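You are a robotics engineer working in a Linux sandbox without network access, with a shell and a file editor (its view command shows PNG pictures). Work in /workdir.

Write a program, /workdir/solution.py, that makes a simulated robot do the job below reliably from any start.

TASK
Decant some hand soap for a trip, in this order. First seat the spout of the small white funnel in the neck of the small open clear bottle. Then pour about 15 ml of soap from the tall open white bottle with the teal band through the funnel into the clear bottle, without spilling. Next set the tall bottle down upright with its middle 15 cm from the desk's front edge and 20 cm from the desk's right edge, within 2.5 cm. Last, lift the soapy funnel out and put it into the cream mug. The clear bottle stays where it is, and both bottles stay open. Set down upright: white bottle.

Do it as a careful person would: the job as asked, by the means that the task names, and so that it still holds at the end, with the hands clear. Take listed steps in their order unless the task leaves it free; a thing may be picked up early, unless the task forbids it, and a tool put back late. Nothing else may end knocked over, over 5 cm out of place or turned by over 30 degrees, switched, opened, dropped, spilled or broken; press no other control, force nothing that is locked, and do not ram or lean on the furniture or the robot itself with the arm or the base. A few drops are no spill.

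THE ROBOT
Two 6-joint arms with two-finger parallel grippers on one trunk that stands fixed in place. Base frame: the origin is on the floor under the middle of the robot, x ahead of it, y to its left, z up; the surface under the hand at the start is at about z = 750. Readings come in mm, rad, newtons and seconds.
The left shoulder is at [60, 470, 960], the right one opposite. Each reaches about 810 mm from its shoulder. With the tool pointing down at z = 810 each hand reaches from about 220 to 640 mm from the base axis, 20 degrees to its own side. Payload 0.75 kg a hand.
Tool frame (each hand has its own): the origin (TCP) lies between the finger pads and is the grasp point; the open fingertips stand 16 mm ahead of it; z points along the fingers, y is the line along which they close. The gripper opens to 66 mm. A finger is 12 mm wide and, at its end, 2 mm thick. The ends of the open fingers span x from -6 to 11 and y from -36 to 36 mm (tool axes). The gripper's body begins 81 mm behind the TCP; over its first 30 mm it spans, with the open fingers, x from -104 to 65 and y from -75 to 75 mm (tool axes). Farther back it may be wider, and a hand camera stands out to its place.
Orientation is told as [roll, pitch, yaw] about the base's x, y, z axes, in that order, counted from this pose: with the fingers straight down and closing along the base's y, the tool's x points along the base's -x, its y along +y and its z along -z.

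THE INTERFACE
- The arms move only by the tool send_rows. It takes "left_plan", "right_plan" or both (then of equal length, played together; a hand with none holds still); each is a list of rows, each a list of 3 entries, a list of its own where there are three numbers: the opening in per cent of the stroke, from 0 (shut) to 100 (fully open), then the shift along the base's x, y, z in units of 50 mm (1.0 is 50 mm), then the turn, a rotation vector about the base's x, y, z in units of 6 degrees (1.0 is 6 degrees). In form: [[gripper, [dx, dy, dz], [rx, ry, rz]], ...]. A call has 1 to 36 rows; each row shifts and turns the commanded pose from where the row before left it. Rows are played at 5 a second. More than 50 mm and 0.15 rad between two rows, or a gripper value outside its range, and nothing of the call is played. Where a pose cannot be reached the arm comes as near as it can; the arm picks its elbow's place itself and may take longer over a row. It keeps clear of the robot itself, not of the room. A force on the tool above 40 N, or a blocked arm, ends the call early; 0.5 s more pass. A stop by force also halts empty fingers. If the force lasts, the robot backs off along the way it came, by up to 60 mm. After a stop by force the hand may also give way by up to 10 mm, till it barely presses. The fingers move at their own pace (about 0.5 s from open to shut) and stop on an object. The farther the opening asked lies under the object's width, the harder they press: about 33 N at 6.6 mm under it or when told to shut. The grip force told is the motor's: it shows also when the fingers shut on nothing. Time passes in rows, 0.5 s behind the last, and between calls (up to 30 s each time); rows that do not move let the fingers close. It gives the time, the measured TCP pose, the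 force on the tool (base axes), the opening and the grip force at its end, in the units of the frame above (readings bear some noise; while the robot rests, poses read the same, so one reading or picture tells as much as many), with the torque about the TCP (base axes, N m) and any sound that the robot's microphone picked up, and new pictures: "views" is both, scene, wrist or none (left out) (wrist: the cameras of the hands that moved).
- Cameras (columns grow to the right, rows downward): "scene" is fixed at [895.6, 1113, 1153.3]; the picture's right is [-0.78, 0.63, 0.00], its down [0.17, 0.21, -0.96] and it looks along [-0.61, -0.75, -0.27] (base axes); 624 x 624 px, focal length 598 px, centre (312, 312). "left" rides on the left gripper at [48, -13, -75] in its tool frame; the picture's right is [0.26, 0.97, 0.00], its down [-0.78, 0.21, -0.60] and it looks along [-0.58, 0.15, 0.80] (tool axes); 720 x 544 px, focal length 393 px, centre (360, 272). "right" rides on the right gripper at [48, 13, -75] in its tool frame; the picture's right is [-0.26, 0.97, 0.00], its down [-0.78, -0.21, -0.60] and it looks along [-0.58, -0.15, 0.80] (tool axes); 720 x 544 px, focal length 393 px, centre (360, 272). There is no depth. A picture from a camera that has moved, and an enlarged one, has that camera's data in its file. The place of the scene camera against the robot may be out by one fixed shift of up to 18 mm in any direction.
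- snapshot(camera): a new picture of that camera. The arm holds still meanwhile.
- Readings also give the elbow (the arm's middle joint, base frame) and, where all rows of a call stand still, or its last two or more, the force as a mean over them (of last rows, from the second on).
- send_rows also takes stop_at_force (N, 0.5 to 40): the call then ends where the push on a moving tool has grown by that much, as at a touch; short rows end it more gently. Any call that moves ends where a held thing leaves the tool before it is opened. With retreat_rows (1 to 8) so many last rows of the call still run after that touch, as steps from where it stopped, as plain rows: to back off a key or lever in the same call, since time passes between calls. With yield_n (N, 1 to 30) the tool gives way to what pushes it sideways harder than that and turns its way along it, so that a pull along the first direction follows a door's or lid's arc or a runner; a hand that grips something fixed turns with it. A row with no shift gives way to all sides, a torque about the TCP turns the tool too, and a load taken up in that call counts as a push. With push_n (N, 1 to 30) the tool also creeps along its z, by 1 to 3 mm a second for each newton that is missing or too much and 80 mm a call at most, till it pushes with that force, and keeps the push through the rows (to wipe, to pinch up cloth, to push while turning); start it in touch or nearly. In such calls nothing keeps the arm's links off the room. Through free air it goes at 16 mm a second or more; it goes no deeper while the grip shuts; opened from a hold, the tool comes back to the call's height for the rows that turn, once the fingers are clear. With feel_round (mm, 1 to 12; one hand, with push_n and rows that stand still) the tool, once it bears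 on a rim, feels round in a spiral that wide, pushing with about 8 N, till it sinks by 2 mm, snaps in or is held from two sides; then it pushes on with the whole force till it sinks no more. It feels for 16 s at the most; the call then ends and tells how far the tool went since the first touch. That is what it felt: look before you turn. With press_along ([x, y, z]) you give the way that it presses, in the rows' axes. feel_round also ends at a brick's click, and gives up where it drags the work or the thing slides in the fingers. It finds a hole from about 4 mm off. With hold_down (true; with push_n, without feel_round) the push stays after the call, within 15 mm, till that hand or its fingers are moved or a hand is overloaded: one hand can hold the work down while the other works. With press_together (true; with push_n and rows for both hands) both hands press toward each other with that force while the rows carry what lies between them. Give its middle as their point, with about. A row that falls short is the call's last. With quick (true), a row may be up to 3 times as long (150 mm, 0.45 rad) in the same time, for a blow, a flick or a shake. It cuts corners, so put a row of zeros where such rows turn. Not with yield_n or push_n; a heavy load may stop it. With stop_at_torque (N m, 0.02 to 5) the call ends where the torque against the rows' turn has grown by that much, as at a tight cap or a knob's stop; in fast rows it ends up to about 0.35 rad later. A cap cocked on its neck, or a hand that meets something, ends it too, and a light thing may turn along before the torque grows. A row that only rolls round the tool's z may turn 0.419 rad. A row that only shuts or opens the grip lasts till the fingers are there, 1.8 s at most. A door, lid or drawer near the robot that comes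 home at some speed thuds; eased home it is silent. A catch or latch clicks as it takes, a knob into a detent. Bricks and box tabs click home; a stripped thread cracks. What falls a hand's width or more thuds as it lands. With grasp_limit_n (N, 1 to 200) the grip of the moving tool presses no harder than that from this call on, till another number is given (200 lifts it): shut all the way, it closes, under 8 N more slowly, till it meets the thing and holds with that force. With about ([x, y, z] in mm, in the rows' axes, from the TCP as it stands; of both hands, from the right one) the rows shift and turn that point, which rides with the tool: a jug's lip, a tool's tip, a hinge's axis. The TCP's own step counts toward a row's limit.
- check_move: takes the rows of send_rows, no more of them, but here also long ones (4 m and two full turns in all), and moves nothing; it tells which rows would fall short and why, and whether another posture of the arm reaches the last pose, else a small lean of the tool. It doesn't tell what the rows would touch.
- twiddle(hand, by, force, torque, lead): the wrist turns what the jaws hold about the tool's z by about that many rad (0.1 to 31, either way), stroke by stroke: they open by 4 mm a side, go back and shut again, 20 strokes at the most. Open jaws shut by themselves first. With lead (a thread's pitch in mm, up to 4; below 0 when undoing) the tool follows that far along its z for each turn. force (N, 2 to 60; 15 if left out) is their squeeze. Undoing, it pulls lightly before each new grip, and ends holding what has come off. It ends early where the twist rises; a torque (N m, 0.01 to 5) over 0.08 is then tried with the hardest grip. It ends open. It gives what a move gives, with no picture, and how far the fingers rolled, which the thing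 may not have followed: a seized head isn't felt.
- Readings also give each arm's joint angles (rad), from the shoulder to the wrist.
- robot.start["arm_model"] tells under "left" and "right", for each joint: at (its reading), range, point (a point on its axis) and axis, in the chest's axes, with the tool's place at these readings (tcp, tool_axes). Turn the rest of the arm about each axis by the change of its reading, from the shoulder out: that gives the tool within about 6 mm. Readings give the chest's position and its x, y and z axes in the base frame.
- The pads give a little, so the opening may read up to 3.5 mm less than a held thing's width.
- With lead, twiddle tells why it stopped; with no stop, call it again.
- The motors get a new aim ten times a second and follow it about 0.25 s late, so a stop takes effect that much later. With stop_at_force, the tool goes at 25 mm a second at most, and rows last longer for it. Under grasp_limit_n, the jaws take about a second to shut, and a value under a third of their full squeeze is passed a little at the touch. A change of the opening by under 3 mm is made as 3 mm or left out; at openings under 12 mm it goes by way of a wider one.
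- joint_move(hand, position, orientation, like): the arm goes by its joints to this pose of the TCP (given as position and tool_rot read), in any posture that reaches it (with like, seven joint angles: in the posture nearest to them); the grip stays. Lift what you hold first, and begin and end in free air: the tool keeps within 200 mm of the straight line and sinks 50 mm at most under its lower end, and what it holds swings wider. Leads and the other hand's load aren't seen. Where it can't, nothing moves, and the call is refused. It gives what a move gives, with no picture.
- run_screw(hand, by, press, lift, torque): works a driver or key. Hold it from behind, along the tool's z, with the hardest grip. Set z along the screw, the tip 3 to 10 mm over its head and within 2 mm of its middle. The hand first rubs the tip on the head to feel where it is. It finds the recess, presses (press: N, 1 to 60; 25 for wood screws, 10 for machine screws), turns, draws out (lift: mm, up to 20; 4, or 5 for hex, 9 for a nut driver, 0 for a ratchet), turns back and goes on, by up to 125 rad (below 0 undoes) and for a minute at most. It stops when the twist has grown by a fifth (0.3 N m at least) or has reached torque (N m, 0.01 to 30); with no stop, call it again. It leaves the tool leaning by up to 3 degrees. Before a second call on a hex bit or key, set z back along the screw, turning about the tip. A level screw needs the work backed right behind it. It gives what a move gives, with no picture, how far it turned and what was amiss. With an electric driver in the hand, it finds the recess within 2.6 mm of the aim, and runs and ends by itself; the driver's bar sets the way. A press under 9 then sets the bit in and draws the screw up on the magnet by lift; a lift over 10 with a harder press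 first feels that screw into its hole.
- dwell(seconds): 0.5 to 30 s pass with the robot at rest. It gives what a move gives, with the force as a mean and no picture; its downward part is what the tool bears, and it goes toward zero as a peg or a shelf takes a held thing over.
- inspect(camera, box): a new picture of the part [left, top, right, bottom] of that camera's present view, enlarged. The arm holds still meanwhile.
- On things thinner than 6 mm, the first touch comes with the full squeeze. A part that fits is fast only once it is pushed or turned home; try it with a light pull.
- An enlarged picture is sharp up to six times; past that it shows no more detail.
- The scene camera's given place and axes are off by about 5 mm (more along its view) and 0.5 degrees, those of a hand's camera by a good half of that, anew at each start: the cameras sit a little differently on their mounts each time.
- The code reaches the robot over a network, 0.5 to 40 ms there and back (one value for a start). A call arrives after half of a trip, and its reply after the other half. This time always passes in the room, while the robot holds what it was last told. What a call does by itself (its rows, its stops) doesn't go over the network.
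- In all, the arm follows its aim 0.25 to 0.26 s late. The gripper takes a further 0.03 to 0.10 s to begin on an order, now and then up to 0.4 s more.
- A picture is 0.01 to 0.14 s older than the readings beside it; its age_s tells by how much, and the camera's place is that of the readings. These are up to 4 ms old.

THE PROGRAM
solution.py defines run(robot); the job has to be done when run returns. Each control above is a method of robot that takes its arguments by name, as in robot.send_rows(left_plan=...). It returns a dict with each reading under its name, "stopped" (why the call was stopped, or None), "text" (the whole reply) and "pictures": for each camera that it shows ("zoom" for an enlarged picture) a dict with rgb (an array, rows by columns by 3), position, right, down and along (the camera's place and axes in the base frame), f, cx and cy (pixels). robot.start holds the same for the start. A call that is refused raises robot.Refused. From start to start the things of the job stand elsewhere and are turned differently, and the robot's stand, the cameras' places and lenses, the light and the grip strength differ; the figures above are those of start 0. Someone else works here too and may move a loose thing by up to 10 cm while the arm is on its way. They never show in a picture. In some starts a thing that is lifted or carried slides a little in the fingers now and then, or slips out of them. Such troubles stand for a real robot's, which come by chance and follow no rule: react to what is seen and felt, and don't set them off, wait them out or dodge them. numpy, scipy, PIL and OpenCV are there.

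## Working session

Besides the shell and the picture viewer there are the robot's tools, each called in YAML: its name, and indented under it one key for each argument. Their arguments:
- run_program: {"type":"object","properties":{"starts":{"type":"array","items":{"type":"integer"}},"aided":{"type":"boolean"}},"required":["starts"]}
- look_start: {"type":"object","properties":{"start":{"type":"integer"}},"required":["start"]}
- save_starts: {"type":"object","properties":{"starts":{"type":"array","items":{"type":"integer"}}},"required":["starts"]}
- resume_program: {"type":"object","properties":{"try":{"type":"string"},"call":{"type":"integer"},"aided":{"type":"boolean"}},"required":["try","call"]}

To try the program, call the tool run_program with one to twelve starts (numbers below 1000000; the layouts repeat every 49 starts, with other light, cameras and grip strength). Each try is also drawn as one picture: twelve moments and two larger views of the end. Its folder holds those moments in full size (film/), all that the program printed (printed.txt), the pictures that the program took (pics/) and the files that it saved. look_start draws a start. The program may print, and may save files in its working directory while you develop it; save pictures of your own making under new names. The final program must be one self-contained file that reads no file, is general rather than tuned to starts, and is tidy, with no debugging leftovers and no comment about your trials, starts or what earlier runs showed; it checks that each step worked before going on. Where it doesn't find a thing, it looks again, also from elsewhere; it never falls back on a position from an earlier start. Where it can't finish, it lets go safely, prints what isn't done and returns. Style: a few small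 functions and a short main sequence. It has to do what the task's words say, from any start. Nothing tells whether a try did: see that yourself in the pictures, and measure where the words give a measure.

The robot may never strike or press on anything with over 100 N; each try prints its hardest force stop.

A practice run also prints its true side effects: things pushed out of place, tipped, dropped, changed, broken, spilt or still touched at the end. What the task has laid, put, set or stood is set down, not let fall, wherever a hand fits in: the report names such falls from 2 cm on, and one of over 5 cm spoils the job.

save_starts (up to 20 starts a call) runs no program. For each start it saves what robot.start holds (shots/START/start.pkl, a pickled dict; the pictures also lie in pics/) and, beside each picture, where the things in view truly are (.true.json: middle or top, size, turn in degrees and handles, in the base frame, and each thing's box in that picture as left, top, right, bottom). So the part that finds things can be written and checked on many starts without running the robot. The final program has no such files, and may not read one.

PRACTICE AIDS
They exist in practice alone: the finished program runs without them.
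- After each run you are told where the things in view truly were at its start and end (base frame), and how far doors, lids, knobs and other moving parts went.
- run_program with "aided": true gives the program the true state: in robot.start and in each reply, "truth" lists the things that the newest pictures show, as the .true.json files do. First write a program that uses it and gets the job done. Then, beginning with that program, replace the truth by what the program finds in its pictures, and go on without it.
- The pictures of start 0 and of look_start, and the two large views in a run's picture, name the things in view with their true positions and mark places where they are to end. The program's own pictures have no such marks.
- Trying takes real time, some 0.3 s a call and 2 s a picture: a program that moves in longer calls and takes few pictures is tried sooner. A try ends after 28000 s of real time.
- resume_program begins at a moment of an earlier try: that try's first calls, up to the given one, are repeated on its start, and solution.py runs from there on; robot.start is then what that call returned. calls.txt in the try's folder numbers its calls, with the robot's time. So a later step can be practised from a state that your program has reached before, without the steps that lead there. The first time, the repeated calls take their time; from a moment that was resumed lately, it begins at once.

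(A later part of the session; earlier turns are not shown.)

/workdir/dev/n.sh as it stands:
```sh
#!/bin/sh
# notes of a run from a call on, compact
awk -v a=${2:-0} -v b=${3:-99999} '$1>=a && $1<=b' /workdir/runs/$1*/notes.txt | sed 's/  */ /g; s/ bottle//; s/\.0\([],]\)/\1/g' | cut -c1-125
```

run_program:
  starts: [187,188,193,180,176,142,154,127]
  aided: true

```text
start 187: the program ran to its end; ended at 1252 s after 1058 calls; force stops 0; side effects: none; picture: runs/066_start187/film.png
truly, at the start (base frame, mm): small funnel middle [276.0, 82.0, 779.0], turned 27.0 degrees; travel spray bottle middle [451.0, 23.0, 789.0], turned -163.0 degrees; soap refill bottle middle [364.0, -118.0, 840.0], turned -174.0 degrees; desk front top [270.0, 280.0, 750.0], turned -90.0 degrees; mug middle [287.0, 195.0, 797.0], turned 95.0 degrees; refill cap middle [450.0, -230.0, 759.0], turned -90.0 degrees; clear sprayer hood middle [570.0, 1.0, 836.0], turned -90.0 degrees; sprayer button middle [570.0, 1.0, 837.0], slid to -0.0 (shut 0.0, open 4.0); sprayer top middle [570.0, 1.0, 790.0], turned -90.0 degrees; hand soap pump middle [676.0, -186.0, 937.0], slid to -0.0 (shut 0.0, open 13.0)
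truly, at the end (base frame, mm): small funnel middle [449.0, 26.0, 831.0], turned -43.0 degrees; travel spray bottle middle [449.0, 26.0, 789.0], turned -160.0 degrees; soap refill bottle middle [364.0, -118.0, 840.0], turned -174.0 degrees; desk front top [270.0, 280.0, 750.0], turned -90.0 degrees; mug middle [287.0, 195.0, 797.0], turned 95.0 degrees; clear sprayer hood middle [570.0, 1.0, 836.0], turned -90.0 degrees; sprayer button middle [570.0, 1.0, 837.0], slid to -0.0 (shut 0.0, open 4.0); sprayer top middle [570.0, 1.0, 790.0], turned -90.0 degrees; crumpled tissue middle [572.0, 319.0, 757.0], its own corners [[505.0, 332.0, 760.0], [558.0, 255.0, 758.0], [638.0, 299.0, 756.0], [603.0, 386.0, 755.0]], 74% lying open; leather pouch middle [703.0, 98.0, 789.0]; pointed cap middle [677.0, -65.0, 841.0], turned -90.0 degrees; refill cap middle [450.0, -230.0, 759.0], turned -90.0 degrees; round cap middle [683.0, -99.0, 829.0], turned -82.0 degrees; saline bottle middle [677.0, -65.0, 787.0], turned -90.0 degrees; cooling lotion bottle middle [683.0, -99.0, 788.0], turned -82.0 degrees; hand soap pump middle [676.0, -186.0, 937.0], slid to -0.0 (shut 0.0, open 13.0)
truly, parts that move: sprayer button slides from 0 (shut) to 4 (open) mm: -0 at the start, -0 to -0 on the way, -0 at the end; hand soap pump slides from 0 (shut) to 13 (open) mm: -0 at the start, -0 to -0 on the way, -0 at the end; left desk drawer slides from 0 (shut) to 350 (open) mm: 0 at the start, 0 to 0 on the way, 0 at the end
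FAILED after 5 misses
FAILED after 9 misses
FAILED after 13 misses
seat_funnel: the spout does not go into the neck
in after 4 misses
FAILED after 6 misses
FAILED after 11 misses
seat_funnel: the spout does not go into the neck
FAILED after 4 misses
FAILED after 10 misses
FAILED after 15 misses
seat_funnel: the spout does not go into the neck
FAILED after 7 misses
FAILED after 12 misses
in after 13 misses

start 188: the program ran to its end; ended at 201 s after 124 calls; force stops 0; side effects: none; picture: runs/066_start188/film.png
truly, at the start (base frame, mm): small funnel middle [485.0, 178.0, 779.0], turned 32.0 degrees; travel spray bottle middle [562.0, 1.0, 789.0], turned 156.0 degrees; soap refill bottle middle [469.0, -150.0, 840.0], turned -56.0 degrees; desk front top [370.0, 230.0, 750.0], turned -90.0 degrees; mug middle [424.0, 345.0, 797.0], turned 73.0 degrees; refill cap middle [550.0, -280.0, 759.0], turned -90.0 degrees; clear sprayer hood middle [670.0, -49.0, 836.0], turned -90.0 degrees; sprayer button middle [670.0, -49.0, 837.0], slid to -0.0 (shut 0.0, open 4.0); right desk drawer middle [440.0, -53.0, 649.0], slid to 0.0 (shut 0.0, open 350.0); sprayer top middle [670.0, -49.0, 790.0], turned -90.0 degrees
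truly, at the end (base frame, mm): small funnel middle [562.0, 2.0, 834.0], turned -41.0 degrees; travel spray bottle middle [562.0, 2.0, 789.0], turned 157.0 degrees; soap refill bottle middle [469.0, -150.0, 840.0], turned -56.0 degrees; desk front top [370.0, 230.0, 750.0], turned -90.0 degrees; mug middle [424.0, 345.0, 797.0], turned 73.0 degrees; clear sprayer hood middle [670.0, -49.0, 836.0], turned -90.0 degrees; sprayer button middle [670.0, -49.0, 837.0], slid to -0.0 (shut 0.0, open 4.0); sprayer top middle [670.0, -49.0, 790.0], turned -90.0 degrees; pointed cap middle [777.0, -115.0, 841.0], turned -90.0 degrees; refill cap middle [550.0, -280.0, 759.0], turned -90.0 degrees; round cap middle [783.0, -149.0, 829.0], turned -82.0 degrees; saline bottle middle [777.0, -115.0, 787.0], turned -90.0 degrees; hand soap pump middle [776.0, -236.0, 937.0], slid to -0.0 (shut 0.0, open 13.0); cooling lotion bottle middle [783.0, -149.0, 788.0], turned -82.0 degrees; hand soap bottle collar middle [784.0, -243.0, 836.0], turned -132.0 degrees; leather pouch middle [803.0, 48.0, 789.0]
truly, parts that move: sprayer button slides from 0 (shut) to 4 (open) mm: -0 at the start, -0 to -0 on the way, -0 at the end; right desk drawer slides from 0 (shut) to 350 (open) mm: 0 at the start, 0 to 0 on the way, 0 at the end; hand soap pump slides from 0 (shut) to 13 (open) mm: -0 at the start, -0 to -0 on the way, -0 at the end; left desk drawer slides from 0 (shut) to 350 (open) mm: 0 at the start, 0 to 0 on the way, 0 at the end
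in after 0 misses
in after 0 misses

start 193: the program ran to its end; ended at 324 s after 175 calls; force stops 0; side effects: none; picture: runs/066_start193/film.png
truly, at the start (base frame, mm): small funnel middle [427.0, 243.0, 779.0], turned 168.0 degrees; travel spray bottle middle [497.0, 1.0, 789.0], turned 44.0 degrees; soap refill bottle middle [426.0, -143.0, 840.0], turned 154.0 degrees; desk front top [320.0, 230.0, 750.0], turned -90.0 degrees; mug middle [398.0, 116.0, 797.0], turned -33.0 degrees; refill cap middle [500.0, -280.0, 759.0], turned -90.0 degrees; clear sprayer hood middle [620.0, -49.0, 836.0], turned -90.0 degrees; sprayer button middle [620.0, -49.0, 837.0], slid to -0.0 (shut 0.0, open 4.0); sprayer top middle [620.0, -49.0, 790.0], turned -90.0 degrees; right desk drawer middle [390.0, -53.0, 649.0], slid to 0.0 (shut 0.0, open 350.0); hand soap pump middle [726.0, -236.0, 937.0], slid to -0.0 (shut 0.0, open 13.0); hand soap bottle collar middle [734.0, -243.0, 836.0], turned -132.0 degrees; pointed cap middle [727.0, -115.0, 841.0], turned -90.0 degrees
truly, at the end (base frame, mm): small funnel middle [497.0, 1.0, 831.0], turned -100.0 degrees; travel spray bottle middle [497.0, 1.0, 789.0], turned 44.0 degrees; soap refill bottle middle [426.0, -143.0, 840.0], turned 154.0 degrees; desk front top [320.0, 230.0, 750.0], turned -90.0 degrees; mug middle [398.0, 116.0, 797.0], turned -33.0 degrees; clear sprayer hood middle [620.0, -49.0, 836.0], turned -90.0 degrees; sprayer button middle [620.0, -49.0, 837.0], slid to -0.0 (shut 0.0, open 4.0); sprayer top middle [620.0, -49.0, 790.0], turned -90.0 degrees; pointed cap middle [727.0, -115.0, 841.0], turned -90.0 degrees; round cap middle [733.0, -149.0, 829.0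], turned -82.0 degrees; refill cap middle [500.0, -280.0, 759.0], turned -90.0 degrees; saline bottle middle [727.0, -115.0, 787.0], turned -90.0 degrees; cooling lotion bottle middle [733.0, -149.0, 788.0], turned -82.0 degrees; hand soap pump middle [726.0, -236.0, 937.0], slid to -0.0 (shut 0.0, open 13.0); right desk drawer middle [390.0, -53.0, 649.0], slid to 0.0 (shut 0.0, open 350.0); hand soap bottle collar middle [734.0, -243.0, 836.0], turned -132.0 degrees
truly, parts that move: sprayer button slides from 0 (shut) to 4 (open) mm: -0 at the start, -0 to -0 on the way, -0 at the end; right desk drawer slides from 0 (shut) to 350 (open) mm: 0 at the start, 0 to 0 on the way, 0 at the end; hand soap pump slides from 0 (shut) to 13 (open) mm: -0 at the start, -0 to -0 on the way, -0 at the end; left desk drawer slides from 0 (shut) to 350 (open) mm: 0 at the start, 0 to 0 on the way, 0 at the end; laptop lid turns from 0 (shut) to 135 (open) degrees: -0 at the start, -0 to -0 on the way, -0 at the end
seat_funnel: the funnel is not where it was
in after 0 misses
in after 2 misses

start 180: the program ran to its end; ended at 744 s after 565 calls; force stops 0; side effects: none; picture: runs/066_start180/film.png
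truly, at the start (base frame, mm): small funnel middle [334.0, 50.0, 779.0], turned 63.0 degrees; travel spray bottle middle [491.0, -13.0, 789.0], turned -133.0 degrees; soap refill bottle middle [425.0, -144.0, 840.0], turned -166.0 degrees; desk front top [320.0, 230.0, 750.0], turned -90.0 degrees; mug middle [368.0, 266.0, 797.0], turned 18.0 degrees; refill cap middle [500.0, -280.0, 759.0], turned -90.0 degrees; clear sprayer hood middle [620.0, -49.0, 836.0], turned -90.0 degrees; sprayer button middle [620.0, -49.0, 837.0], slid to -0.0 (shut 0.0, open 4.0); sprayer top middle [620.0, -49.0, 790.0], turned -90.0 degrees; hand soap pump middle [726.0, -236.0, 937.0], slid to -0.0 (shut 0.0, open 13.0); crumpled tissue middle [622.0, 269.0, 757.0], its own corners [[555.0, 282.0, 760.0], [608.0, 205.0, 758.0], [688.0, 249.0, 756.0], [653.0, 336.0, 755.0]], 74% lying open
truly, at the end (base frame, mm): small funnel middle [494.0, -15.0, 831.0], turned 122.0 degrees; travel spray bottle middle [494.0, -15.0, 789.0], turned -135.0 degrees; soap refill bottle middle [425.0, -144.0, 840.0], turned -166.0 degrees; desk front top [320.0, 230.0, 750.0], turned -90.0 degrees; mug middle [368.0, 266.0, 797.0], turned 18.0 degrees; clear sprayer hood middle [620.0, -49.0, 836.0], turned -90.0 degrees; sprayer button middle [620.0, -49.0, 837.0], slid to -0.0 (shut 0.0, open 4.0); sprayer top middle [620.0, -49.0, 790.0], turned -90.0 degrees; leather pouch middle [753.0, 48.0, 789.0]; crumpled tissue middle [622.0, 269.0, 757.0], its own corners [[555.0, 282.0, 760.0], [608.0, 205.0, 758.0], [688.0, 249.0, 756.0], [653.0, 336.0, 755.0]], 74% lying open; USB plug middle [766.0, 196.0, 758.0], turned 82.0 degrees; USB lead middle [852.0, 167.0, 753.0]
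truly, parts that move: sprayer button slides from 0 (shut) to 4 (open) mm: -0 at the start, -0 to -0 on the way, -0 at the end; hand soap pump slides from 0 (shut) to 13 (open) mm: -0 at the start, -0 to -0 on the way, -0 at the end; right desk drawer slides from 0 (shut) to 350 (open) mm: 0 at the start, 0 to 0 on the way, 0 at the end
in after 5 misses
seat_funnel: the funnel is not where it was
FAILED after 5 misses
FAILED after 10 misses
FAILED after 16 misses
seat_funnel: the spout does not go into the neck
FAILED after 7 misses
in after 11 misses

start 176: the program ran to its end; ended at 296 s after 216 calls; force stops 0; side effects: none; picture: runs/066_start176/film.png
truly, at the start (base frame, mm): small funnel middle [254.0, 88.0, 779.0], turned -161.0 degrees; travel spray bottle middle [437.0, -95.0, 789.0], turned -133.0 degrees; soap refill bottle middle [363.0, -198.0, 840.0], turned 167.0 degrees; desk front top [270.0, 180.0, 750.0], turned -90.0 degrees; mug middle [322.0, 255.0, 797.0], turned -36.0 degrees; clear sprayer hood middle [570.0, -99.0, 836.0], turned -90.0 degrees; sprayer button middle [570.0, -99.0, 837.0], slid to -0.0 (shut 0.0, open 4.0); sprayer top middle [570.0, -99.0, 790.0], turned -90.0 degrees; refill cap middle [450.0, -330.0, 759.0], turned -90.0 degrees; hand soap pump middle [676.0, -286.0, 937.0], slid to -0.0 (shut 0.0, open 13.0); pointed cap middle [677.0, -165.0, 841.0], turned -90.0 degrees; round cap middle [683.0, -199.0, 829.0], turned -82.0 degrees; hand soap bottle collar middle [684.0, -293.0, 836.0], turned -132.0 degrees; saline bottle middle [677.0, -165.0, 787.0], turned -90.0 degrees; cooling lotion bottle middle [683.0, -199.0, 788.0], turned -82.0 degrees; hand soap bottle middle [684.0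, -293.0, 828.0], turned -132.0 degrees
truly, at the end (base frame, mm): small funnel middle [434.0, -93.0, 831.0], turned -68.0 degrees; travel spray bottle middle [434.0, -93.0, 789.0], turned -140.0 degrees; soap refill bottle middle [363.0, -198.0, 840.0], turned 167.0 degrees; desk front top [270.0, 180.0, 750.0], turned -90.0 degrees; mug middle [322.0, 255.0, 797.0], turned -36.0 degrees; clear sprayer hood middle [570.0, -99.0, 836.0], turned -90.0 degrees; sprayer button middle [570.0, -99.0, 837.0], slid to -0.0 (shut 0.0, open 4.0); sprayer top middle [570.0, -99.0, 790.0], turned -90.0 degrees; refill cap middle [450.0, -330.0, 759.0], turned -90.0 degrees; leather pouch middle [703.0, -2.0, 789.0]; crumpled tissue middle [572.0, 219.0, 757.0], its own corners [[505.0, 232.0, 760.0], [558.0, 155.0, 758.0], [638.0, 199.0, 756.0], [603.0, 286.0, 755.0]], 74% lying open; USB plug middle [716.0, 146.0, 758.0], turned 82.0 degrees
truly, parts that move: sprayer button slides from 0 (shut) to 4 (open) mm: -0 at the start, -0 to -0 on the way, -0 at the end; hand soap pump slides from 0 (shut) to 13 (open) mm: -0 at the start, -0 to -0 on the way, -0 at the end
FAILED after 4 misses
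in after 5 misses
in after 0 misses

start 142: the program ran to its end; ended at 241 s after 170 calls; force stops 0; side effects: none; picture: runs/066_start142/film.png
truly, at the start (base frame, mm): small funnel middle [424.0, 63.0, 779.0], turned 62.0 degrees; travel spray bottle middle [548.0, -73.0, 789.0], turned -137.0 degrees; soap refill bottle middle [465.0, -160.0, 840.0], turned -155.0 degrees; desk front top [370.0, 230.0, 750.0], turned -90.0 degrees; mug middle [392.0, 274.0, 797.0], turned 159.0 degrees; refill cap middle [550.0, -280.0, 759.0], turned -90.0 degrees; clear sprayer hood middle [670.0, -49.0, 836.0], turned -90.0 degrees; sprayer button middle [670.0, -49.0, 837.0], slid to -0.0 (shut 0.0, open 4.0); sprayer top middle [670.0, -49.0, 790.0], turned -90.0 degrees
truly, at the end (base frame, mm): small funnel middle [545.0, -70.0, 831.0], turned 14.0 degrees; travel spray bottle middle [545.0, -70.0, 789.0], turned -135.0 degrees; soap refill bottle middle [465.0, -160.0, 840.0], turned -155.0 degrees; mug middle [392.0, 274.0, 797.0], turned 159.0 degrees; clear sprayer hood middle [670.0, -49.0, 836.0], turned -90.0 degrees; sprayer button middle [670.0, -49.0, 837.0], slid to -0.0 (shut 0.0, open 4.0); sprayer top middle [670.0, -49.0, 790.0], turned -90.0 degrees; refill cap middle [550.0, -280.0, 759.0], turned -90.0 degrees; saline bottle middle [777.0, -115.0, 787.0], turned -90.0 degrees; leather pouch middle [803.0, 48.0, 789.0]; crumpled tissue middle [672.0, 269.0, 757.0], its own corners [[605.0, 282.0, 760.0], [658.0, 205.0, 758.0], [738.0, 249.0, 756.0], [703.0, 336.0, 755.0]], 74% lying open
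truly, parts that move: sprayer button slides from 0 (shut) to 4 (open) mm: -0 at the start, -0 to -0 on the way, -0 at the end; right desk drawer slides from 0 (shut) to 350 (open) mm: 0 at the start, 0 to 0 on the way, 0 at the end; hand soap pump slides from 0 (shut) to 13 (open) mm: -0 at the start, -0 to -0 on the way, -0 at the end
in after 4 misses
in after 0 misses

start 154: the program ran to its end; ended at 305 s after 241 calls; force stops 0; side effects: none; picture: runs/066_start154/film.png
truly, at the start (base frame, mm): small funnel middle [313.0, 71.0, 779.0], turned -25.0 degrees; travel spray bottle middle [506.0, 2.0, 789.0], turned -15.0 degrees; soap refill bottle middle [413.0, -82.0, 840.0], turned 28.0 degrees; desk front top [320.0, 280.0, 750.0], turned -90.0 degrees; mug middle [301.0, 274.0, 797.0], turned -8.0 degrees; clear sprayer hood middle [620.0, 1.0, 836.0], turned -90.0 degrees; sprayer button middle [620.0, 1.0, 837.0], slid to -0.0 (shut 0.0, open 4.0); sprayer top middle [620.0, 0.0, 790.0], turned -90.0 degrees; crumpled tissue middle [622.0, 319.0, 757.0], its own corners [[555.0, 332.0, 760.0], [608.0, 255.0, 758.0], [688.0, 299.0, 756.0], [653.0, 386.0, 755.0]], 74% lying open; refill cap middle [500.0, -230.0, 759.0], turned -90.0 degrees
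truly, at the end (base frame, mm): small funnel middle [506.0, 1.0, 831.0], turned 20.0 degrees; travel spray bottle middle [506.0, 1.0, 789.0], turned -15.0 degrees; soap refill bottle middle [413.0, -82.0, 840.0], turned 28.0 degrees; desk front top [320.0, 280.0, 750.0], turned -90.0 degrees; mug middle [301.0, 274.0, 797.0], turned -8.0 degrees; clear sprayer hood middle [620.0, 1.0, 836.0], turned -90.0 degrees; sprayer button middle [620.0, 1.0, 837.0], slid to -0.0 (shut 0.0, open 4.0); sprayer top middle [620.0, 0.0, 790.0], turned -90.0 degrees; refill cap middle [500.0, -230.0, 759.0], turned -90.0 degrees; hand soap pump middle [726.0, -186.0, 937.0], slid to -0.0 (shut 0.0, open 13.0); hand soap bottle collar middle [734.0, -193.0, 836.0], turned -132.0 degrees; pointed cap middle [726.0, -65.0, 841.0], turned -90.0 degrees; round cap middle [733.0, -100.0, 829.0], turned -82.0 degrees; hand soap bottle middle [734.0, -193.0, 828.0], turned -132.0 degrees; cooling lotion bottle middle [733.0, -100.0, 788.0], turned -82.0 degrees; saline bottle middle [726.0, -65.0, 787.0], turned -90.0 degrees
truly, parts that move: sprayer button slides from 0 (shut) to 4 (open) mm: -0 at the start, -0 to -0 on the way, -0 at the end; right desk drawer slides from 0 (shut) to 350 (open) mm: 0 at the start, 0 to 0 on the way, 0 at the end; hand soap pump slides from 0 (shut) to 13 (open) mm: -0 at the start, -0 to -0 on the way, -0 at the end
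in after 0 misses
FAILED after 9 misses
in after 13 misses

start 127: the program ran to its end; ended at 236 s after 160 calls; force stops 0; side effects: none; picture: runs/066_start127/film.png
truly, at the start (base frame, mm): small funnel middle [254.0, 88.0, 779.0], turned -161.0 degrees; travel spray bottle middle [437.0, -95.0, 789.0], turned -133.0 degrees; soap refill bottle middle [363.0, -198.0, 840.0], turned 167.0 degrees; desk front top [270.0, 180.0, 750.0], turned -90.0 degrees; mug middle [322.0, 254.0, 797.0], turned -36.0 degrees; clear sprayer hood middle [570.0, -99.0, 836.0], turned -90.0 degrees; sprayer button middle [570.0, -99.0, 837.0], slid to -0.0 (shut 0.0, open 4.0); sprayer top middle [570.0, -100.0, 790.0], turned -90.0 degrees; refill cap middle [450.0, -330.0, 759.0], turned -90.0 degrees; hand soap pump middle [676.0, -286.0, 937.0], slid to -0.0 (shut 0.0, open 13.0); pointed cap middle [676.0, -165.0, 841.0], turned -90.0 degrees; hand soap bottle collar middle [684.0, -293.0, 836.0], turned -132.0 degrees; round cap middle [683.0, -200.0, 829.0], turned -82.0 degrees; saline bottle middle [676.0, -165.0, 787.0], turned -90.0 degrees; cooling lotion bottle middle [683.0, -200.0, 788.0], turned -82.0 degrees; hand soap bottle middle [684.0, -293.0, 828.0], turned -132.0 degrees
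truly, at the end (base frame, mm): small funnel middle [435.0, -93.0, 834.0], turned -78.0 degrees; travel spray bottle middle [435.0, -93.0, 789.0], turned -133.0 degrees; soap refill bottle middle [363.0, -198.0, 840.0], turned 167.0 degrees; desk front top [270.0, 180.0, 750.0], turned -90.0 degrees; mug middle [322.0, 254.0, 797.0], turned -36.0 degrees; clear sprayer hood middle [570.0, -99.0, 836.0], turned -90.0 degrees; sprayer button middle [570.0, -99.0, 837.0], slid to -0.0 (shut 0.0, open 4.0); sprayer top middle [570.0, -100.0, 790.0], turned -90.0 degrees; refill cap middle [450.0, -330.0, 759.0], turned -90.0 degrees; saline bottle middle [676.0, -165.0, 787.0], turned -90.0 degrees; hand soap bottle middle [684.0, -293.0, 828.0], turned -132.0 degrees; leather pouch middle [703.0, -2.0, 789.0]; crumpled tissue middle [572.0, 219.0, 757.0], its own corners [[505.0, 232.0, 760.0], [558.0, 155.0, 758.0], [638.0, 199.0, 756.0], [603.0, 286.0, 755.0]], 74% lying open; USB plug middle [716.0, 146.0, 758.0], turned 82.0 degrees; USB lead middle [802.0, 117.0, 753.0]
truly, parts that move: sprayer button slides from 0 (shut) to 4 (open) mm: -0 at the start, -0 to -0 on the way, -0 at the end; hand soap pump slides from 0 (shut) to 13 (open) mm: -0 at the start, -0 to -0 on the way, -0 at the end
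in after 2 misses
in after 1 misses
```

```bash
cd /workdir; ls; ls runs | tail -5; wc -l src/*; sh dev/n.sh 066_start187 | head -120
```

```text
dev
notes.txt
pics
runs
shots
solution.py
src
src_bak_049
src_bak_054
src_bak_060
start0
066_start176
066_start180
066_start187
066_start188
066_start193
  105 src/a_geometry.py
  165 src/b_arm.py
  306 src/c_vision.py
  241 src/d_room.py
  404 src/e_steps.py
   49 src/f_main.py
 1270 total
 1 true funnel [276, 82, 779] 0
 1 true clear [451, 23, 789] 0
 1 true tall [364, -118, 840] 0
 1 true mug [287, 195, 797] 0
 30 calibration [-0.9 0.1 -0. 2.7 1. -2. 3.4 0.7 0.3] [-1.2 -0.1 -0. 3.9 -0.3 -1.1 -1.2 -0.7 -0.2]
 33 corner 138.00 -348.00 0.63 0.58
 33 search tall [ 364. -116. 750.] ax[0. 0.] 0.55 0.11
 33 search mug [288. 176. 750.] ax[0. 0.] 0.46 0.13
 33 search funnel [276. 80. 750.] ax[0. 0.] 0.37 0.07
 33 search clear [452. 24. 750.] ax[0. 0.] 0.41 0.17
 33 funnel grip right 100.00 40.00 25.00
 36 see right funnel [275.8 81.7 746.6] ax[-0.6 0.5] 0.58
 39 see right funnel [275.8 81.9 746.8] ax[-0.6 0.3] 0.59
 41 see right funnel [275.8 82.1 746.4] ax[-0.5 0.5] 0.56
 43 see right funnel [275.8 82.5 746. ] ax[-0.5 0.4] 0.53
 49 see right funnel [275.5 82.1 745.8] ax[-0.5 0.6] 0.54
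 53 true funnel [276, 83, 779] 0
 53 shut 48.40 [38.9 1. 50.6] ax[-64.5 -0.4] z-0.76
 54 true funnel [275, 84, 820] 1
 55 see right funnel [273.3 87.4 785.6] ax[ 0.7 -0.9] 0.55
 56 true funnel [449, 28, 905] 2
 57 see right funnel [449.5 32.1 872.2] ax[-1. -3.6] 0.61
 58 true funnel [453, 22, 881] 1
 59 true funnel [452, 21, 878] 1
 60 true funnel [452, 20, 877] 1
 60 viewpoint left -20.00 28.00 252.00 19.00 31.60 27.77
 61 true funnel [453, 20, 879] 0
 64 see left funnel [452.4 19.7 849.8] ax[1.3 0.2] 0.60
 64 viewpoint left -100.00 33.00 210.00 19.00 31.92 29.57
 65 true funnel [453, 21, 880] 0
 68 see left funnel [453.3 20.6 850.4] ax[ 0.8 -0.1] 0.66
 68 neck [451. 22.9 750.1] ax[ 0.5 -0.2] 0.46 [ 0.5 0.5 -0.4]
 68 miss [ 1.3 -3. ] 22.33 0
 69 true funnel [453, 23, 874] 0
 70 see left funnel [453.5 22. 844.4] ax[ 1. -0.2] 0.61
 70 miss [ 1.5 -1. ] 16.62 0
 71 true funnel [452, 22, 866] 1
 72 see left funnel [451.9 20.3 836.2] ax[1.8 1. ] 0.57
 72 miss [-0.1 -2.5] 8.59 0
 73 true funnel [452, 22, 860] 1
 74 see left funnel [450.8 20.7 830.7] ax[3. 1.1] 0.58
 74 miss [-1.1 -2.3] 2.85 0
 75 true funnel [452, 24, 860] 1
 76 see left funnel [451.2 22.9 830.4] ax[2.6 0.4] 0.57
 76 miss [-0.6 0.1] 2.62 0
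 77 true funnel [452, 21, 858] 1
 78 see left funnel [451.3 20.1 829. ] ax[2.8 1.4] 0.58
 78 miss [-0.4 -2.4] 1.31 0
 79 true funnel [452, 24, 863] 0
 80 see left funnel [451.8 23.1 833.3] ax[ 2.3 -0. ] 0.58
 80 miss [-0.2 0.3] 5.58 0
 81 true funnel [453, 23, 862] 0
 82 see left funnel [452.6 22.7 832.7] ax[2. 0.2] 0.60
 82 miss [ 0.6 -0.5] 4.76 0
 83 true funnel [453, 23, 857] 1
 83 true clear [451, 23, 789] 1
 84 see left funnel [452.7 21.6 827.7] ax[2.1 1. ] 0.58
 84 miss [ 1.2 -0.5] 0.11 11.76
 85 true funnel [453, 22, 861] 1
 85 true clear [451, 23, 789] 0
 86 see left funnel [451.9 21.4 831.3] ax[2.5 0.4] 0.59
 86 miss [-0. -1.4] 3.63 0
 87 true funnel [454, 22, 857] 1
 87 true clear [452, 23, 789] 1
 88 see left funnel [453.1 20.8 827.7] ax[1.9 1.1] 0.59
 88 miss [ 1.7 -1.4] -0.00 10.63
 89 true funnel [453, 22, 858] 1
 89 true clear [451, 23, 789] 0
 90 true funnel [453, 22, 859] 1
 90 see left funnel [452.1 20.7 829.4] ax[2.5 0.8] 0.57
 90 miss [ 0.4 -2.1] 1.52 0
 91 true funnel [453, 23, 860] 0
 92 see left funnel [452.6 21.9 830.9] ax[2.1 0.1] 0.59
 92 miss [ 0.7 -0.9] 3.24 0
 93 true funnel [452, 23, 861] 0
 94 see left funnel [451.7 21.8 831.2] ax[1.8 0.5] 0.58
 94 miss [-0.2 -1.2] 3.34 0
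 95 true funnel [451, 23, 857] 1
 96 see left funnel [451. 21.8 827.7] ax[1.9 1.4] 0.57
 96 miss [-0.5 -0.6] -0.15 10.34
 97 true funnel [451, 23, 860] 1
 98 see left funnel [450.2 21.7 830.7] ax[2.4 0.9] 0.58
 98 miss [-1.7 -1.4] 2.84 0
 99 true funnel [452, 23, 861] 0
100 see left funnel [451.2 22.5 832.1] ax[2. 0.4] 0.59
100 miss [-0.9 -0.8] 4.11 0
101 true funnel [452, 23, 862] 0
102 see left funnel [451.8 22.1 832.5] ax[2. 0.4] 0.58
102 miss [-0.3 -1.3] 4.47 0
103 true funnel [453, 21, 857] 1
103 true clear [452, 23, 789] 1
104 see left funnel [452.7 20.3 827.7] ax[1.6 1.6] 0.58
104 miss [ 1.2 -2.2] -0.14 11.47
105 true funnel [452, 21, 859] 1
105 true clear [451, 23, 789] 0
106 see left funnel [451.8 19.7 829.4] ax[2.2 1.6] 0.57
106 miss [ 0.1 -3. ] 1.57 0
107 true funnel [453, 22, 860] 1
108 see left funnel [452.5 21.4 830.8] ax[1.7 0.9] 0.58
108 miss [ 0.6 -1.8] 2.77 0
109 true funnel [451, 21, 859] 1
110 true funnel [451, 21, 860] 1
110 see left funnel [450.6 20.2 830.2] ax[2.1 1.6] 0.57
110 miss [-1.2 -3. ] 2.20 0
111 true funnel [452, 23, 861] 1
112 see left funnel [451.2 22.5 831.3] ax[1.5 0.8] 0.58
112 miss [-0.8 -0.6] 3.51 0
113 true funnel [451, 23, 860] 1
114 see left funnel [450.7 21.8 830.6] ax[1.7 1.1] 0.58
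114 miss [-1.2 -1.6] 2.56 0
115 true funnel [451, 23, 857] 1
115 true clear [451, 24, 789] 0
116 see left funnel [450.7 21.3 827.6] ax[1.3 2.3] 0.58
116 miss [-0.8 -1.1] -0.19 9.56
117 true funnel [451, 23, 861] 1
118 see left funnel [451.2 21.7 831.4] ax[1.2 1.4] 0.58
118 miss [-0.8 -1.4] 3.60 0
119 see left clear [451.3 24.1 750.9] ax[0.6 0.7] 0.47
120 true funnel [451, 22, 866] 1
121 draw [0. 0. 0.] [-0. -0.1 0.4] 0.25
```

```bash
cd /workdir; cat src/e_steps.py
```

```text
# ---------------------------------------------------------------- handling

def grips(height, yaw, lean, ahead):
    """Tool poses in a thing's frame that put the middle of the fingers, so far ahead of the TCP, on its axis."""
    return pose(height * UP, tool(yaw, lean)) @ pose([-3.5, 0, -ahead])


def comings(frames):
    """For tool poses at a thing, the paths that come in along the fingers and leave upward."""
    outside = backed(frames, 70)
    return np.stack([raised(outside, 15), outside, backed(frames, 35), frames, raised(frames, 55)], -3)


def grasp(room, arm, shape, grip, width, squeeze):
    """Steer the open hand to a grip on a thing, looking again at each stage, and close it."""
    room.travel(arm, comings(room.places[shape] @ grip)[0])
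    standing, level = tilt_of(room.places[shape]) < 3, (room.places[shape] @ grip)[2, 3]
    for distance, spread in ((70, 8), (40, 5), (18, 4), (0, 3), (0, 2)):
        place = room.see(arm, shape, spread, 0.01 if standing else spread / 80)
        if abs((place @ grip)[2, 3] - level) > 16:
            raise Trouble(f'the {shape.name} is not where it was')
        arm.move(backed(place @ grip, distance), 10, within=4 if distance else 1.2)
    held = np.linalg.inv(arm.pose) @ place
    arm.set_opening(0, squeeze)
    note('shut', arm.opening, held)
    if abs(arm.opening - width) > 4:
        raise Trouble(f'the fingers missed the {shape.name}')
    arm.holds, arm.held, arm.width = shape, held, arm.opening
    if shape is TALL or not is_seated(room):
        room.origins[shape] = place[:3, 3]
    del room.places[shape]


def release(room, arm, away, wide=True):
    """Let go of what an arm holds and go to a pose clear of it."""
    room.places[arm.holds], arm.holds = arm.pose @ arm.held, None
    arm.set_opening(arm.opening + 6)
    if wide:
        arm.set_opening(OPEN)
    arm.move(away, 10)
    arm.set_opening(OPEN)


def upright(room, arm, point, turns, skip=()):
    """The roomiest tool pose that stands the held thing on a point, of some turns (degrees) from the arm's heading."""
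    yaws = np.radians(turns + bearing(point - arm.shoulder) - yaw_of(np.linalg.inv(arm.held)))
    frames = pose(point, spin(UP, yaws)) @ np.linalg.inv(arm.held)
    return frames[np.argmax(np.minimum(room.margin(arm, comings(frames), [arm.holds, *skip]), 25) - np.abs(turns) / 30)]


def stand(room, arm, point):
    """Stand what an arm holds on the desk."""
    turns = np.arange(-90, -29, 5) if arm.holds is TALL else YAWS
    room.ferry(arm, raised(upright(room, arm, np.r_[point[:2], DESK], turns), 28))
    with suppress(Trouble):
        room.see(arm, arm.holds, 4, 0.05)
    arm.move(levelled(arm.pose @ arm.held, np.r_[point[:2], DESK + 20]) @ np.linalg.inv(arm.held), 8, within=3)
    arm.move(raised(arm.pose, -27), 3)
    release(room, arm, raised(backed(arm.pose, 70), 10))


def lay_over(room):
    """Take a funnel that stands on its rim by the spout, and lay it on its side."""
    yaw, lean, roll = combinations(YAWS, (-135, -125, 125, 135), (-115, 115))
    choices, place = grips(10, yaw, lean, 9), room.places[FUNNEL]
    middle = pose(carry(np.linalg.inv(choices), 30 * UP))
    swing = [raised(rolled(place @ choices @ middle, roll * share / 3), lift) @ np.linalg.inv(middle)
             for share, lift in ((1, 45), (2, 45), (3, 45), (3, 6))]
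    paths = np.concatenate([comings(place @ choices), np.stack(swing, 1)], 1)
    space = np.array([room.margin(arm, paths, [FUNNEL, arm.other]) for arm in room.arms])
    which, best = np.unravel_index(space.argmax(), space.shape)
    note('plan lay', which, yaw[best], lean[best], roll[best], space.max())
    if space.max() < 0:
        raise Trouble('the funnel is out of reach')
    arm = room.arms[which]
    grasp(room, arm, FUNNEL, choices[best], 10, 12)
    for frame in paths[best, 4:]:
        arm.move(frame, 8)
    release(room, arm, backed(arm.pose, 60))
    survey(room)


def pick_funnel(room, target, leans, tilt, lean_wanted, ahead):
    """Take the funnel with the arm and grip that leave most room, here and over a target thing: there the tool may
    lean by so many degrees, and the funnel tilt by so many."""
    if tilt_of(room.places[FUNNEL]) > 150:
        lay_over(room)
    yaw, lean = np.meshgrid(YAWS, np.arange(-80.0, 91, 5))
    choices, options, seated = grips(BAND, yaw, lean, ahead), [], is_seated(room)
    for arm in room.arms:
        skip = [FUNNEL, arm.other]
        here = room.margin(arm, comings(room.places[FUNNEL] @ choices), skip + [CLEAR] * seated)
        there = room.margin(arm, comings(raised(room.places[target], SEATED) @ choices), skip + [target]).max(1)
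        there = np.minimum(there, minimum_filter1d(there, 5) + 36)  # the funnel may turn a little between the fingers
        there = maximum_filter1d(np.where(np.abs(lean[:, 0]) <= leans, there, -99), 2 * tilt // 5 + 1, mode='nearest')
        space = np.minimum(np.minimum(here, there[:, None]), 25)
        worth = 9 * np.log(np.maximum(space + 2, 0.01)) + here / 10 + arm.side
        worth -= 0.08 * np.abs(lean - lean_wanted) + 3 * (lean < 10)
        options.append((worth.max(), space.flat[worth.argmax()], worth.argmax(), arm.side, arm))
    _, space, best, _, arm = max(options)
    note('funnel grip', arm.hand, yaw.flat[best], lean.flat[best], space)
    if space < 0:
        raise Trouble('the funnel is out of reach')
    room.park(arm.other)
    grasp(room, arm, FUNNEL, choices.reshape(-1, 4, 4)[best], 51, 12)
    lifted = raised(arm.pose, 40)
    if seated:
        arm.settle()
        room.viewpoint(arm.other, carry(room.places[CLEAR], 40 * UP), 230, 28, spare=[lifted])
        draw_out(room, arm, MOUTH - SEATED)
        room.park(arm.other)
    arm.move(lifted, 5)
    room.see(arm, FUNNEL, 3, 0.04)
    return arm


def draw_out(room, arm, depth):
    """Lift the held funnel, whose spout is so deep in the neck, as the other camera watches. If the bottle comes
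    along, set it back and start anew; but never go down with a spout that may have left the neck."""
    seat, start, foot = arm.pose, room.place_of(FUNNEL)[:3, 3], room.see(arm.other, CLEAR, 6)
    for _ in range(30):
        tip = room.place_of(FUNNEL)[:3, 3]
        arm.nudge(tip, np.r_[0.65 * (start - tip)[:2], 7])
        view = room.look(arm.other, skin(CLEAR, foot), 10)
        now, before = (carry(place, 40 * UP) - view.eye for place in (locate([view], CLEAR, foot, 4, 0.05)[0], foot))
        risen, lift = (unit(now) * length(before) - before)[2], arm.pose[2, 3] - seat[2, 3]
        note('draw', tip - start, now - before, risen)
        if risen > 3 and depth + risen - lift > 7:
            arm.move(seat, 2)
        elif lift > 34:
            return
    arm.move(seat, 2)
    release(room, arm, backed(arm.pose, 60))
    raise Trouble('the clear bottle clings to the funnel')


def is_seated(room):
    if FUNNEL not in room.places:
        return False
    miss = carry(np.linalg.inv(room.places[CLEAR]), room.places[FUNNEL][:3, 3]) - SEATED * UP
    return bool(length(miss[:2]) < 14 and abs(miss[2]) < 11 and tilt_of(room.places[FUNNEL]) < 14)


# ---------------------------------------------------------------- step 1: the funnel into the neck

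def sight_neck(room, arm):
    """The clear bottle's mouth, from two views of the other arm that the funnel's tip ties together."""
    other, views, errors, yaws = arm.other, [], [], []

    def cost(yaw):
        if not yaws:
            return (yaw / 10) ** 2 + 25 * np.exp(-((yaw - yaw_of(arm.pose)) / 30) ** 2)
        return abs(yaw - yaws[0] - 90 * arm.side) / 6 + 100 * np.cos(np.radians(yaw - yaws[0])) ** 4
    for _ in range(2):
        yaws.append(room.viewpoint(other, carry(room.places[CLEAR], MOUTH * UP), 210, 33, cost))
        views.append(room.look(other, skin(CLEAR, room.places[CLEAR]), 7))
        room.see(other, FUNNEL, 7, 0.02)
        errors.append(arm.pose[:3, :3] @ arm.held[:3, 3])
    views[0].place(errors[1] - errors[0])
    place = locate(views, CLEAR, room.places[CLEAR], 7, 0.012)[0]
    place, score = best_of(fit(views, CLEAR, place @ pose(axes=spin(UP, turn)), 3, 0.012) for turn in range(6))
    note('neck', place, score, errors[1] - errors[0])
    if score < 0.3:
        raise Trouble('the clear bottle is not where it was')
    room.places[CLEAR] = place
    return carry(place, MOUTH * UP)


def track_tip(room, arm):
    """The tip of the held funnel: across the other camera's view as it is seen, along that view as the joints tell."""
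    guess, seen = room.place_of(FUNNEL)[:3, 3], room.see(arm.other, FUNNEL, 2.5)
    sight = unit(guess - (arm.other.pose @ arm.other.mount)[:3, 3])
    arm.held = np.linalg.inv(arm.pose) @ pose(sight * np.clip((guess - seen[:3, 3]) @ sight, -1.5, 1.5)) @ seen
    return room.place_of(FUNNEL)[:3, 3]


def best_aim(mouth, eye, misses):
    """Where to dip the spout: just beyond the mouth's middle as an eye sees it, and away from where it met the rim."""
    offsets = np.transpose(combinations(*[np.linspace(-3, 3, 25)] * 2))
    odds = np.exp(-length(offsets - unit((mouth - eye)[:2])) ** 2 / 2.5)
    for miss in misses:
        odds *= 1 - 0.8 * np.exp(-length(offsets - miss) ** 2 / 2)
    return mouth[:2] + offsets[odds.argmax()]


def lower_spout(room, arm, mouth, misses):
    """Steer the spout over the mouth and dip it in; where it lands on the rim, keep that in mind and try again."""
    tip, eye = room.place_of(FUNNEL)[:3, 3], (arm.other.pose @ arm.other.mount)[:3, 3]
    dip, out = 0, mouth - arm.shoulder
    drift = out[:2] * out[2] / length(out[:2]) ** 2  # of a dip, for each mm
    for step in itertools.count():
        height = tip[2] - mouth[2]
        if dip and height > -2.5:
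            misses.append((tip - mouth)[:2])
        aside = tip[:2] - best_aim(mouth, eye, misses) + drift * np.clip(height + 1, 0, 5)
        note('miss', (tip - mouth)[:2] + drift * np.clip(height + 1, 0, 5), height, dip)
        if height < -17 or (step > 24 and height > -2.5):
            return height < -17
        if height < -2.5:
            arm.nudge(tip, np.r_[-0.65 * aside, -min(height + 21, 7)])
            dip = 0
        elif dip or (height < 5.5 and length(aside) < 0.9):
            dip = -dip or height + 7
            arm.dip(tip, dip)
            dip = max(dip, 0)
        else:
            arm.nudge(tip, np.r_[-0.65 * aside, 0 if 1.5 < height < 4.5 else -min(height - 4, 7)])
        last, tip = tip, track_tip(room, arm)
        if height < -2.5 and last[2] - tip[2] < 1:
            return False


def seat_funnel(room):
    if is_seated(room):
        return
    arm = room.holder(FUNNEL) or pick_funnel(room, CLEAR, 90, 0, 45, 9)
    seat, misses = carry(room.places[CLEAR], SEATED * UP), []
    room.travel(arm, raised(upright(room, arm, seat, YAWS, [CLEAR, arm.other]), 66))
    for _ in range(3):
        arm.move(levelled(room.see(arm, FUNNEL, 4, 0.08), seat + 44 * UP) @ np.linalg.inv(arm.held), 6, within=3)
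        arm.settle()
        mouth = sight_neck(room, arm)
        if lower_spout(room, arm, mouth, misses):
            break
        draw_out(room, arm, mouth[2] - room.place_of(FUNNEL)[2, 3])
    else:
        raise Trouble('the spout does not go into the neck')
    release(room, arm, backed(arm.pose, 60))
    check_seat(room, arm.other)


def check_seat(room, arm):
    room.see(arm, CLEAR, 4)
    room.see(arm, FUNNEL, 4, 0.04)
    if not is_seated(room):
        raise Trouble('the funnel does not sit in the neck')


# ---------------------------------------------------------------- step 2: pouring

DOSE = 15.0  # ml
FLOOR, RISE = 1.7, 1.84  # the clear bottle's inner floor, and the height of a millilitre in it


def pick_tall(room):
    """Take the tall bottle by its neck, from the side."""
    arm, yaw = room.right, np.arange(-60.0, 71, 5)
    choices = grips(NECK, yaw, 85, 8)
    space = np.minimum(room.margin(arm, comings(room.places[TALL] @ choices), [TALL]), 25)
    best = np.argmax(space - np.abs(yaw - 10) / 10)
    note('tall grip', yaw[best], space[best])
    if space[best] < 3:
        raise Trouble('the tall bottle is out of reach')
    grasp(room, arm, TALL, choices[best], 27, 200)
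    arm.move(raised(arm.pose, 30), 5)
    room.see(arm, TALL, 3, 0.04)
    return arm


def lip_of(arm):
    """The point of the held tall bottle that it pours over, in its own frame."""
    return 13.5 * unit(arm.held[1, :3] * [1, 1, 0]) + 180 * UP


def tipped(room, arm, yaw, tilts):
    """Tool poses that tip the held tall bottle toward a heading (degrees); at the end only the wrist rolls."""
    lip, tilts = lip_of(arm), np.asarray(tilts, float)
    facing = pose(axes=spin(-UP, np.radians(bearing(lip)))) @ pose(-lip)
    over_funnel = carry(room.places[FUNNEL], 58 * UP) + 38 * UP - 3 * heading(yaw)
    level = pose(over_funnel, spin(UP, np.radians(yaw)) @ spin(Y, np.pi / 2))
    away = np.multiply.outer(np.maximum(60 - tilts, 0), 0.9 * UP - 1.3 * heading(yaw))
    return pose(away) @ rolled(level @ facing @ np.linalg.inv(arm.held), tilts - 90)


def soap_level(view, earlier, place, amount):
    """Millilitres in the clear bottle: how far up its far wall is tinted since an earlier view of a known amount."""
    heights, away = np.arange(FLOOR + amount * RISE, 55, 0.25), -carry(np.linalg.inv(place), view.eye)
    arc = 11 * heading(bearing(away) + np.r_[-60:-14:5, 15:61:5])
    wall = carry(place, arc + heights[:, None, None] * UP)
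    now, then = (sample(v.light, v.project(wall)) + 12 for v in (view, earlier))
    tint = np.median(np.log(now / then) @ [-0.5, 1, -0.5], 1)
    return amount + np.argmax(np.r_[0, np.cumsum(np.minimum(tint, 0.12) - 0.04)]) * 0.25 / RISE


def check_grip(room, arm):
    """The neck of the tall bottle has to sit deep in the fingers."""
    room.see(arm, TALL, 4, 0.05)
    note('grip', carry(arm.held, NECK * UP))
    if carry(arm.held, NECK * UP)[0] > 8:
        raise Trouble('the tall bottle has slid in the fingers')


def aim_lip(room, arm, wanted):
    """Bring the lip of the tall bottle to where a tool pose should have it, as the left camera sees it."""
    for _ in range(6):
        view = room.look(room.left, skin(FUNNEL, raised(room.places[FUNNEL], 60)), 10)
        place, score = locate([view], TALL, room.place_of(TALL), 6, 0.03)
        shift = carry(wanted @ arm.held, lip_of(arm)) - carry(place, lip_of(arm))
        note('lip', carry(place, lip_of(arm)) - carry(room.places[FUNNEL], 58 * UP), shift, tilt_of(place), score)
        if score < 0.25:
            break
        if length(shift) < 4:
            return
        arm.move(pose(shift) @ arm.pose, 3)
        arm.settle()
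    raise Trouble('the lip of the tall bottle does not get over the funnel')


def trickle(room, arm):
    """Dip the tall bottle again and again, farther or less far by what came, till the clear bottle holds the dose."""
    bottle, start, step = skin(CLEAR, room.places[CLEAR]), room.poured, 0
    earlier = room.look(room.left, bottle)
    while room.poured < DOSE - 1:
        if room.tilt > LAST_TILT:
            raise Trouble('no more soap comes')
        check_grip(room, arm)
        dip = np.r_[3, [6] * (4 if room.poured < DOSE - 2 else 2), 3, 0]
        arm.trace(rolled(arm.pose, step + dip), rest=29 if room.poured else 10)
        room.tilt, view = room.tilt + step, room.look(room.left, bottle)
        came = max(soap_level(view, earlier, room.places[CLEAR], start) - room.poured, 0)
        note('dip', room.tilt, tilt_of(arm.pose @ arm.held), came, room.poured + came)
        if room.poured + came < start + 0.4:
            earlier, step = view, 1.5
        else:
            room.poured += came
            step = min(0.9 * (np.sqrt(np.clip(DOSE - room.poured, 0, 4)) - np.sqrt(came)), 0.7) + 0.06 * came


def prepare_pour(room, arm):
    """Choose the heading to pour toward and take the left camera to where it sees the funnel and the clear bottle."""
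    yaws, tilts = np.arange(60.0, 141, 5), range(0, 111, 22)
    space = np.array([room.margin(arm, tipped(room, arm, yaw, tilts), [FUNNEL, room.left]) for yaw in yaws])
    yaw = yaws[np.argmax(np.minimum(space, 12) - np.abs(yaws - 100) / 10)]
    note('plan pour', yaw, space.max())
    if space.max() < 0:
        raise Trouble('no room to pour')
    spare = tipped(room, arm, yaw, tilts)
    room.viewpoint(room.left, carry(room.places[CLEAR], 90 * UP), 230, 33, lambda facing: abs(facing + 65) / 3, spare)
    check_seat(room, room.left)
    return yaw


def pour(room):
    if room.poured >= DOSE - 1:
        return
    seat_funnel(room)
    room.park(room.left)
    arm = pick_tall(room)
    yaw = prepare_pour(room, arm)
    room.ferry(arm, tipped(room, arm, yaw, 0))
    check_grip(room, arm)
    room.tilt = max(room.tilt - 5, FIRST_TILT)
    try:
        arm.trace(pose(12 * (UP - heading(yaw))) @ tipped(room, arm, yaw, np.linspace(5, room.tilt, 16)))
        arm.settle()
        check_seat(room, room.left)
        aim_lip(room, arm, tipped(room, arm, yaw, room.tilt))
        trickle(room, arm)
    finally:
        if arm.holds:
            back = tipped(room, arm, yaw, np.r_[tilt_of(arm.pose @ arm.held):0:-6, 0])
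            arm.trace(pose(arm.pose[:3, 3] - back[0, :3, 3]) @ back)


# ---------------------------------------------------------------- steps 3 and 4: putting away

def set_down(room):
    arm, goal = room.right, room.corner + [150, 200, 0]
    room.park(room.left)
    if not arm.holds and length(room.places[TALL][:2, 3] - goal[:2]) > 11:
        pick_tall(room)
    if arm.holds:
        stand(room, arm, goal)
        if length(room.see(arm, TALL, 5, 0.02)[:2, 3] - goal[:2]) > 9:
            raise Trouble('the tall bottle stands off its place')
        arm.move(raised(arm.pose, 60))


def over_mug(room, arm, yaw, lean):
    """Tool poses that hold the middle of the funnel's band at the middle of the mug's rim."""
    return pose(carry(room.places[MUG], 95 * UP), tool(yaw, lean)) @ pose(-carry(arm.held, BAND * UP))


def stow_funnel(room):
    if room.stowed:
        return
    arm = room.holder(FUNNEL) or pick_funnel(room, MUG, 50, 20, 10, 11)
    yaw, lean = combinations(YAWS, range(-50, 51, 5))
    frames = over_mug(room, arm, yaw, lean)
    tilt = tilt_of(frames @ arm.held)
    space = np.minimum(room.margin(arm, np.stack([raised(frames, 80), frames], 1), [MUG, arm.other]), 20)
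    turn = length(frames[:, :3, 1] - arm.pose[:3, 1])
    best = np.argmax(space - 0.3 * np.abs(lean) - 0.2 * tilt - 3 * np.maximum(tilt - 22, 0) - 5 * turn)
    note('plan mug', yaw[best], lean[best], tilt[best], space[best])
    room.travel(arm, raised(frames[best], 80))
    room.viewpoint(arm.other, carry(room.places[MUG], 95 * UP), 250, 40, spare=[frames[best]])
    for height, spread in ((70, 8), (35, 4), (-6 + abs(lean[best]) / 6, 3)):
        room.see(arm.other, MUG, spread)
        room.see(arm.other, FUNNEL, spread)
        arm.move(raised(over_mug(room, arm, yaw[best], lean[best]), height), 6, within=1.5)
    release(room, arm, raised(arm.pose, 70), wide=False)
    if not look_into_mug(room):
        raise Trouble('the funnel is not in the mug')
```

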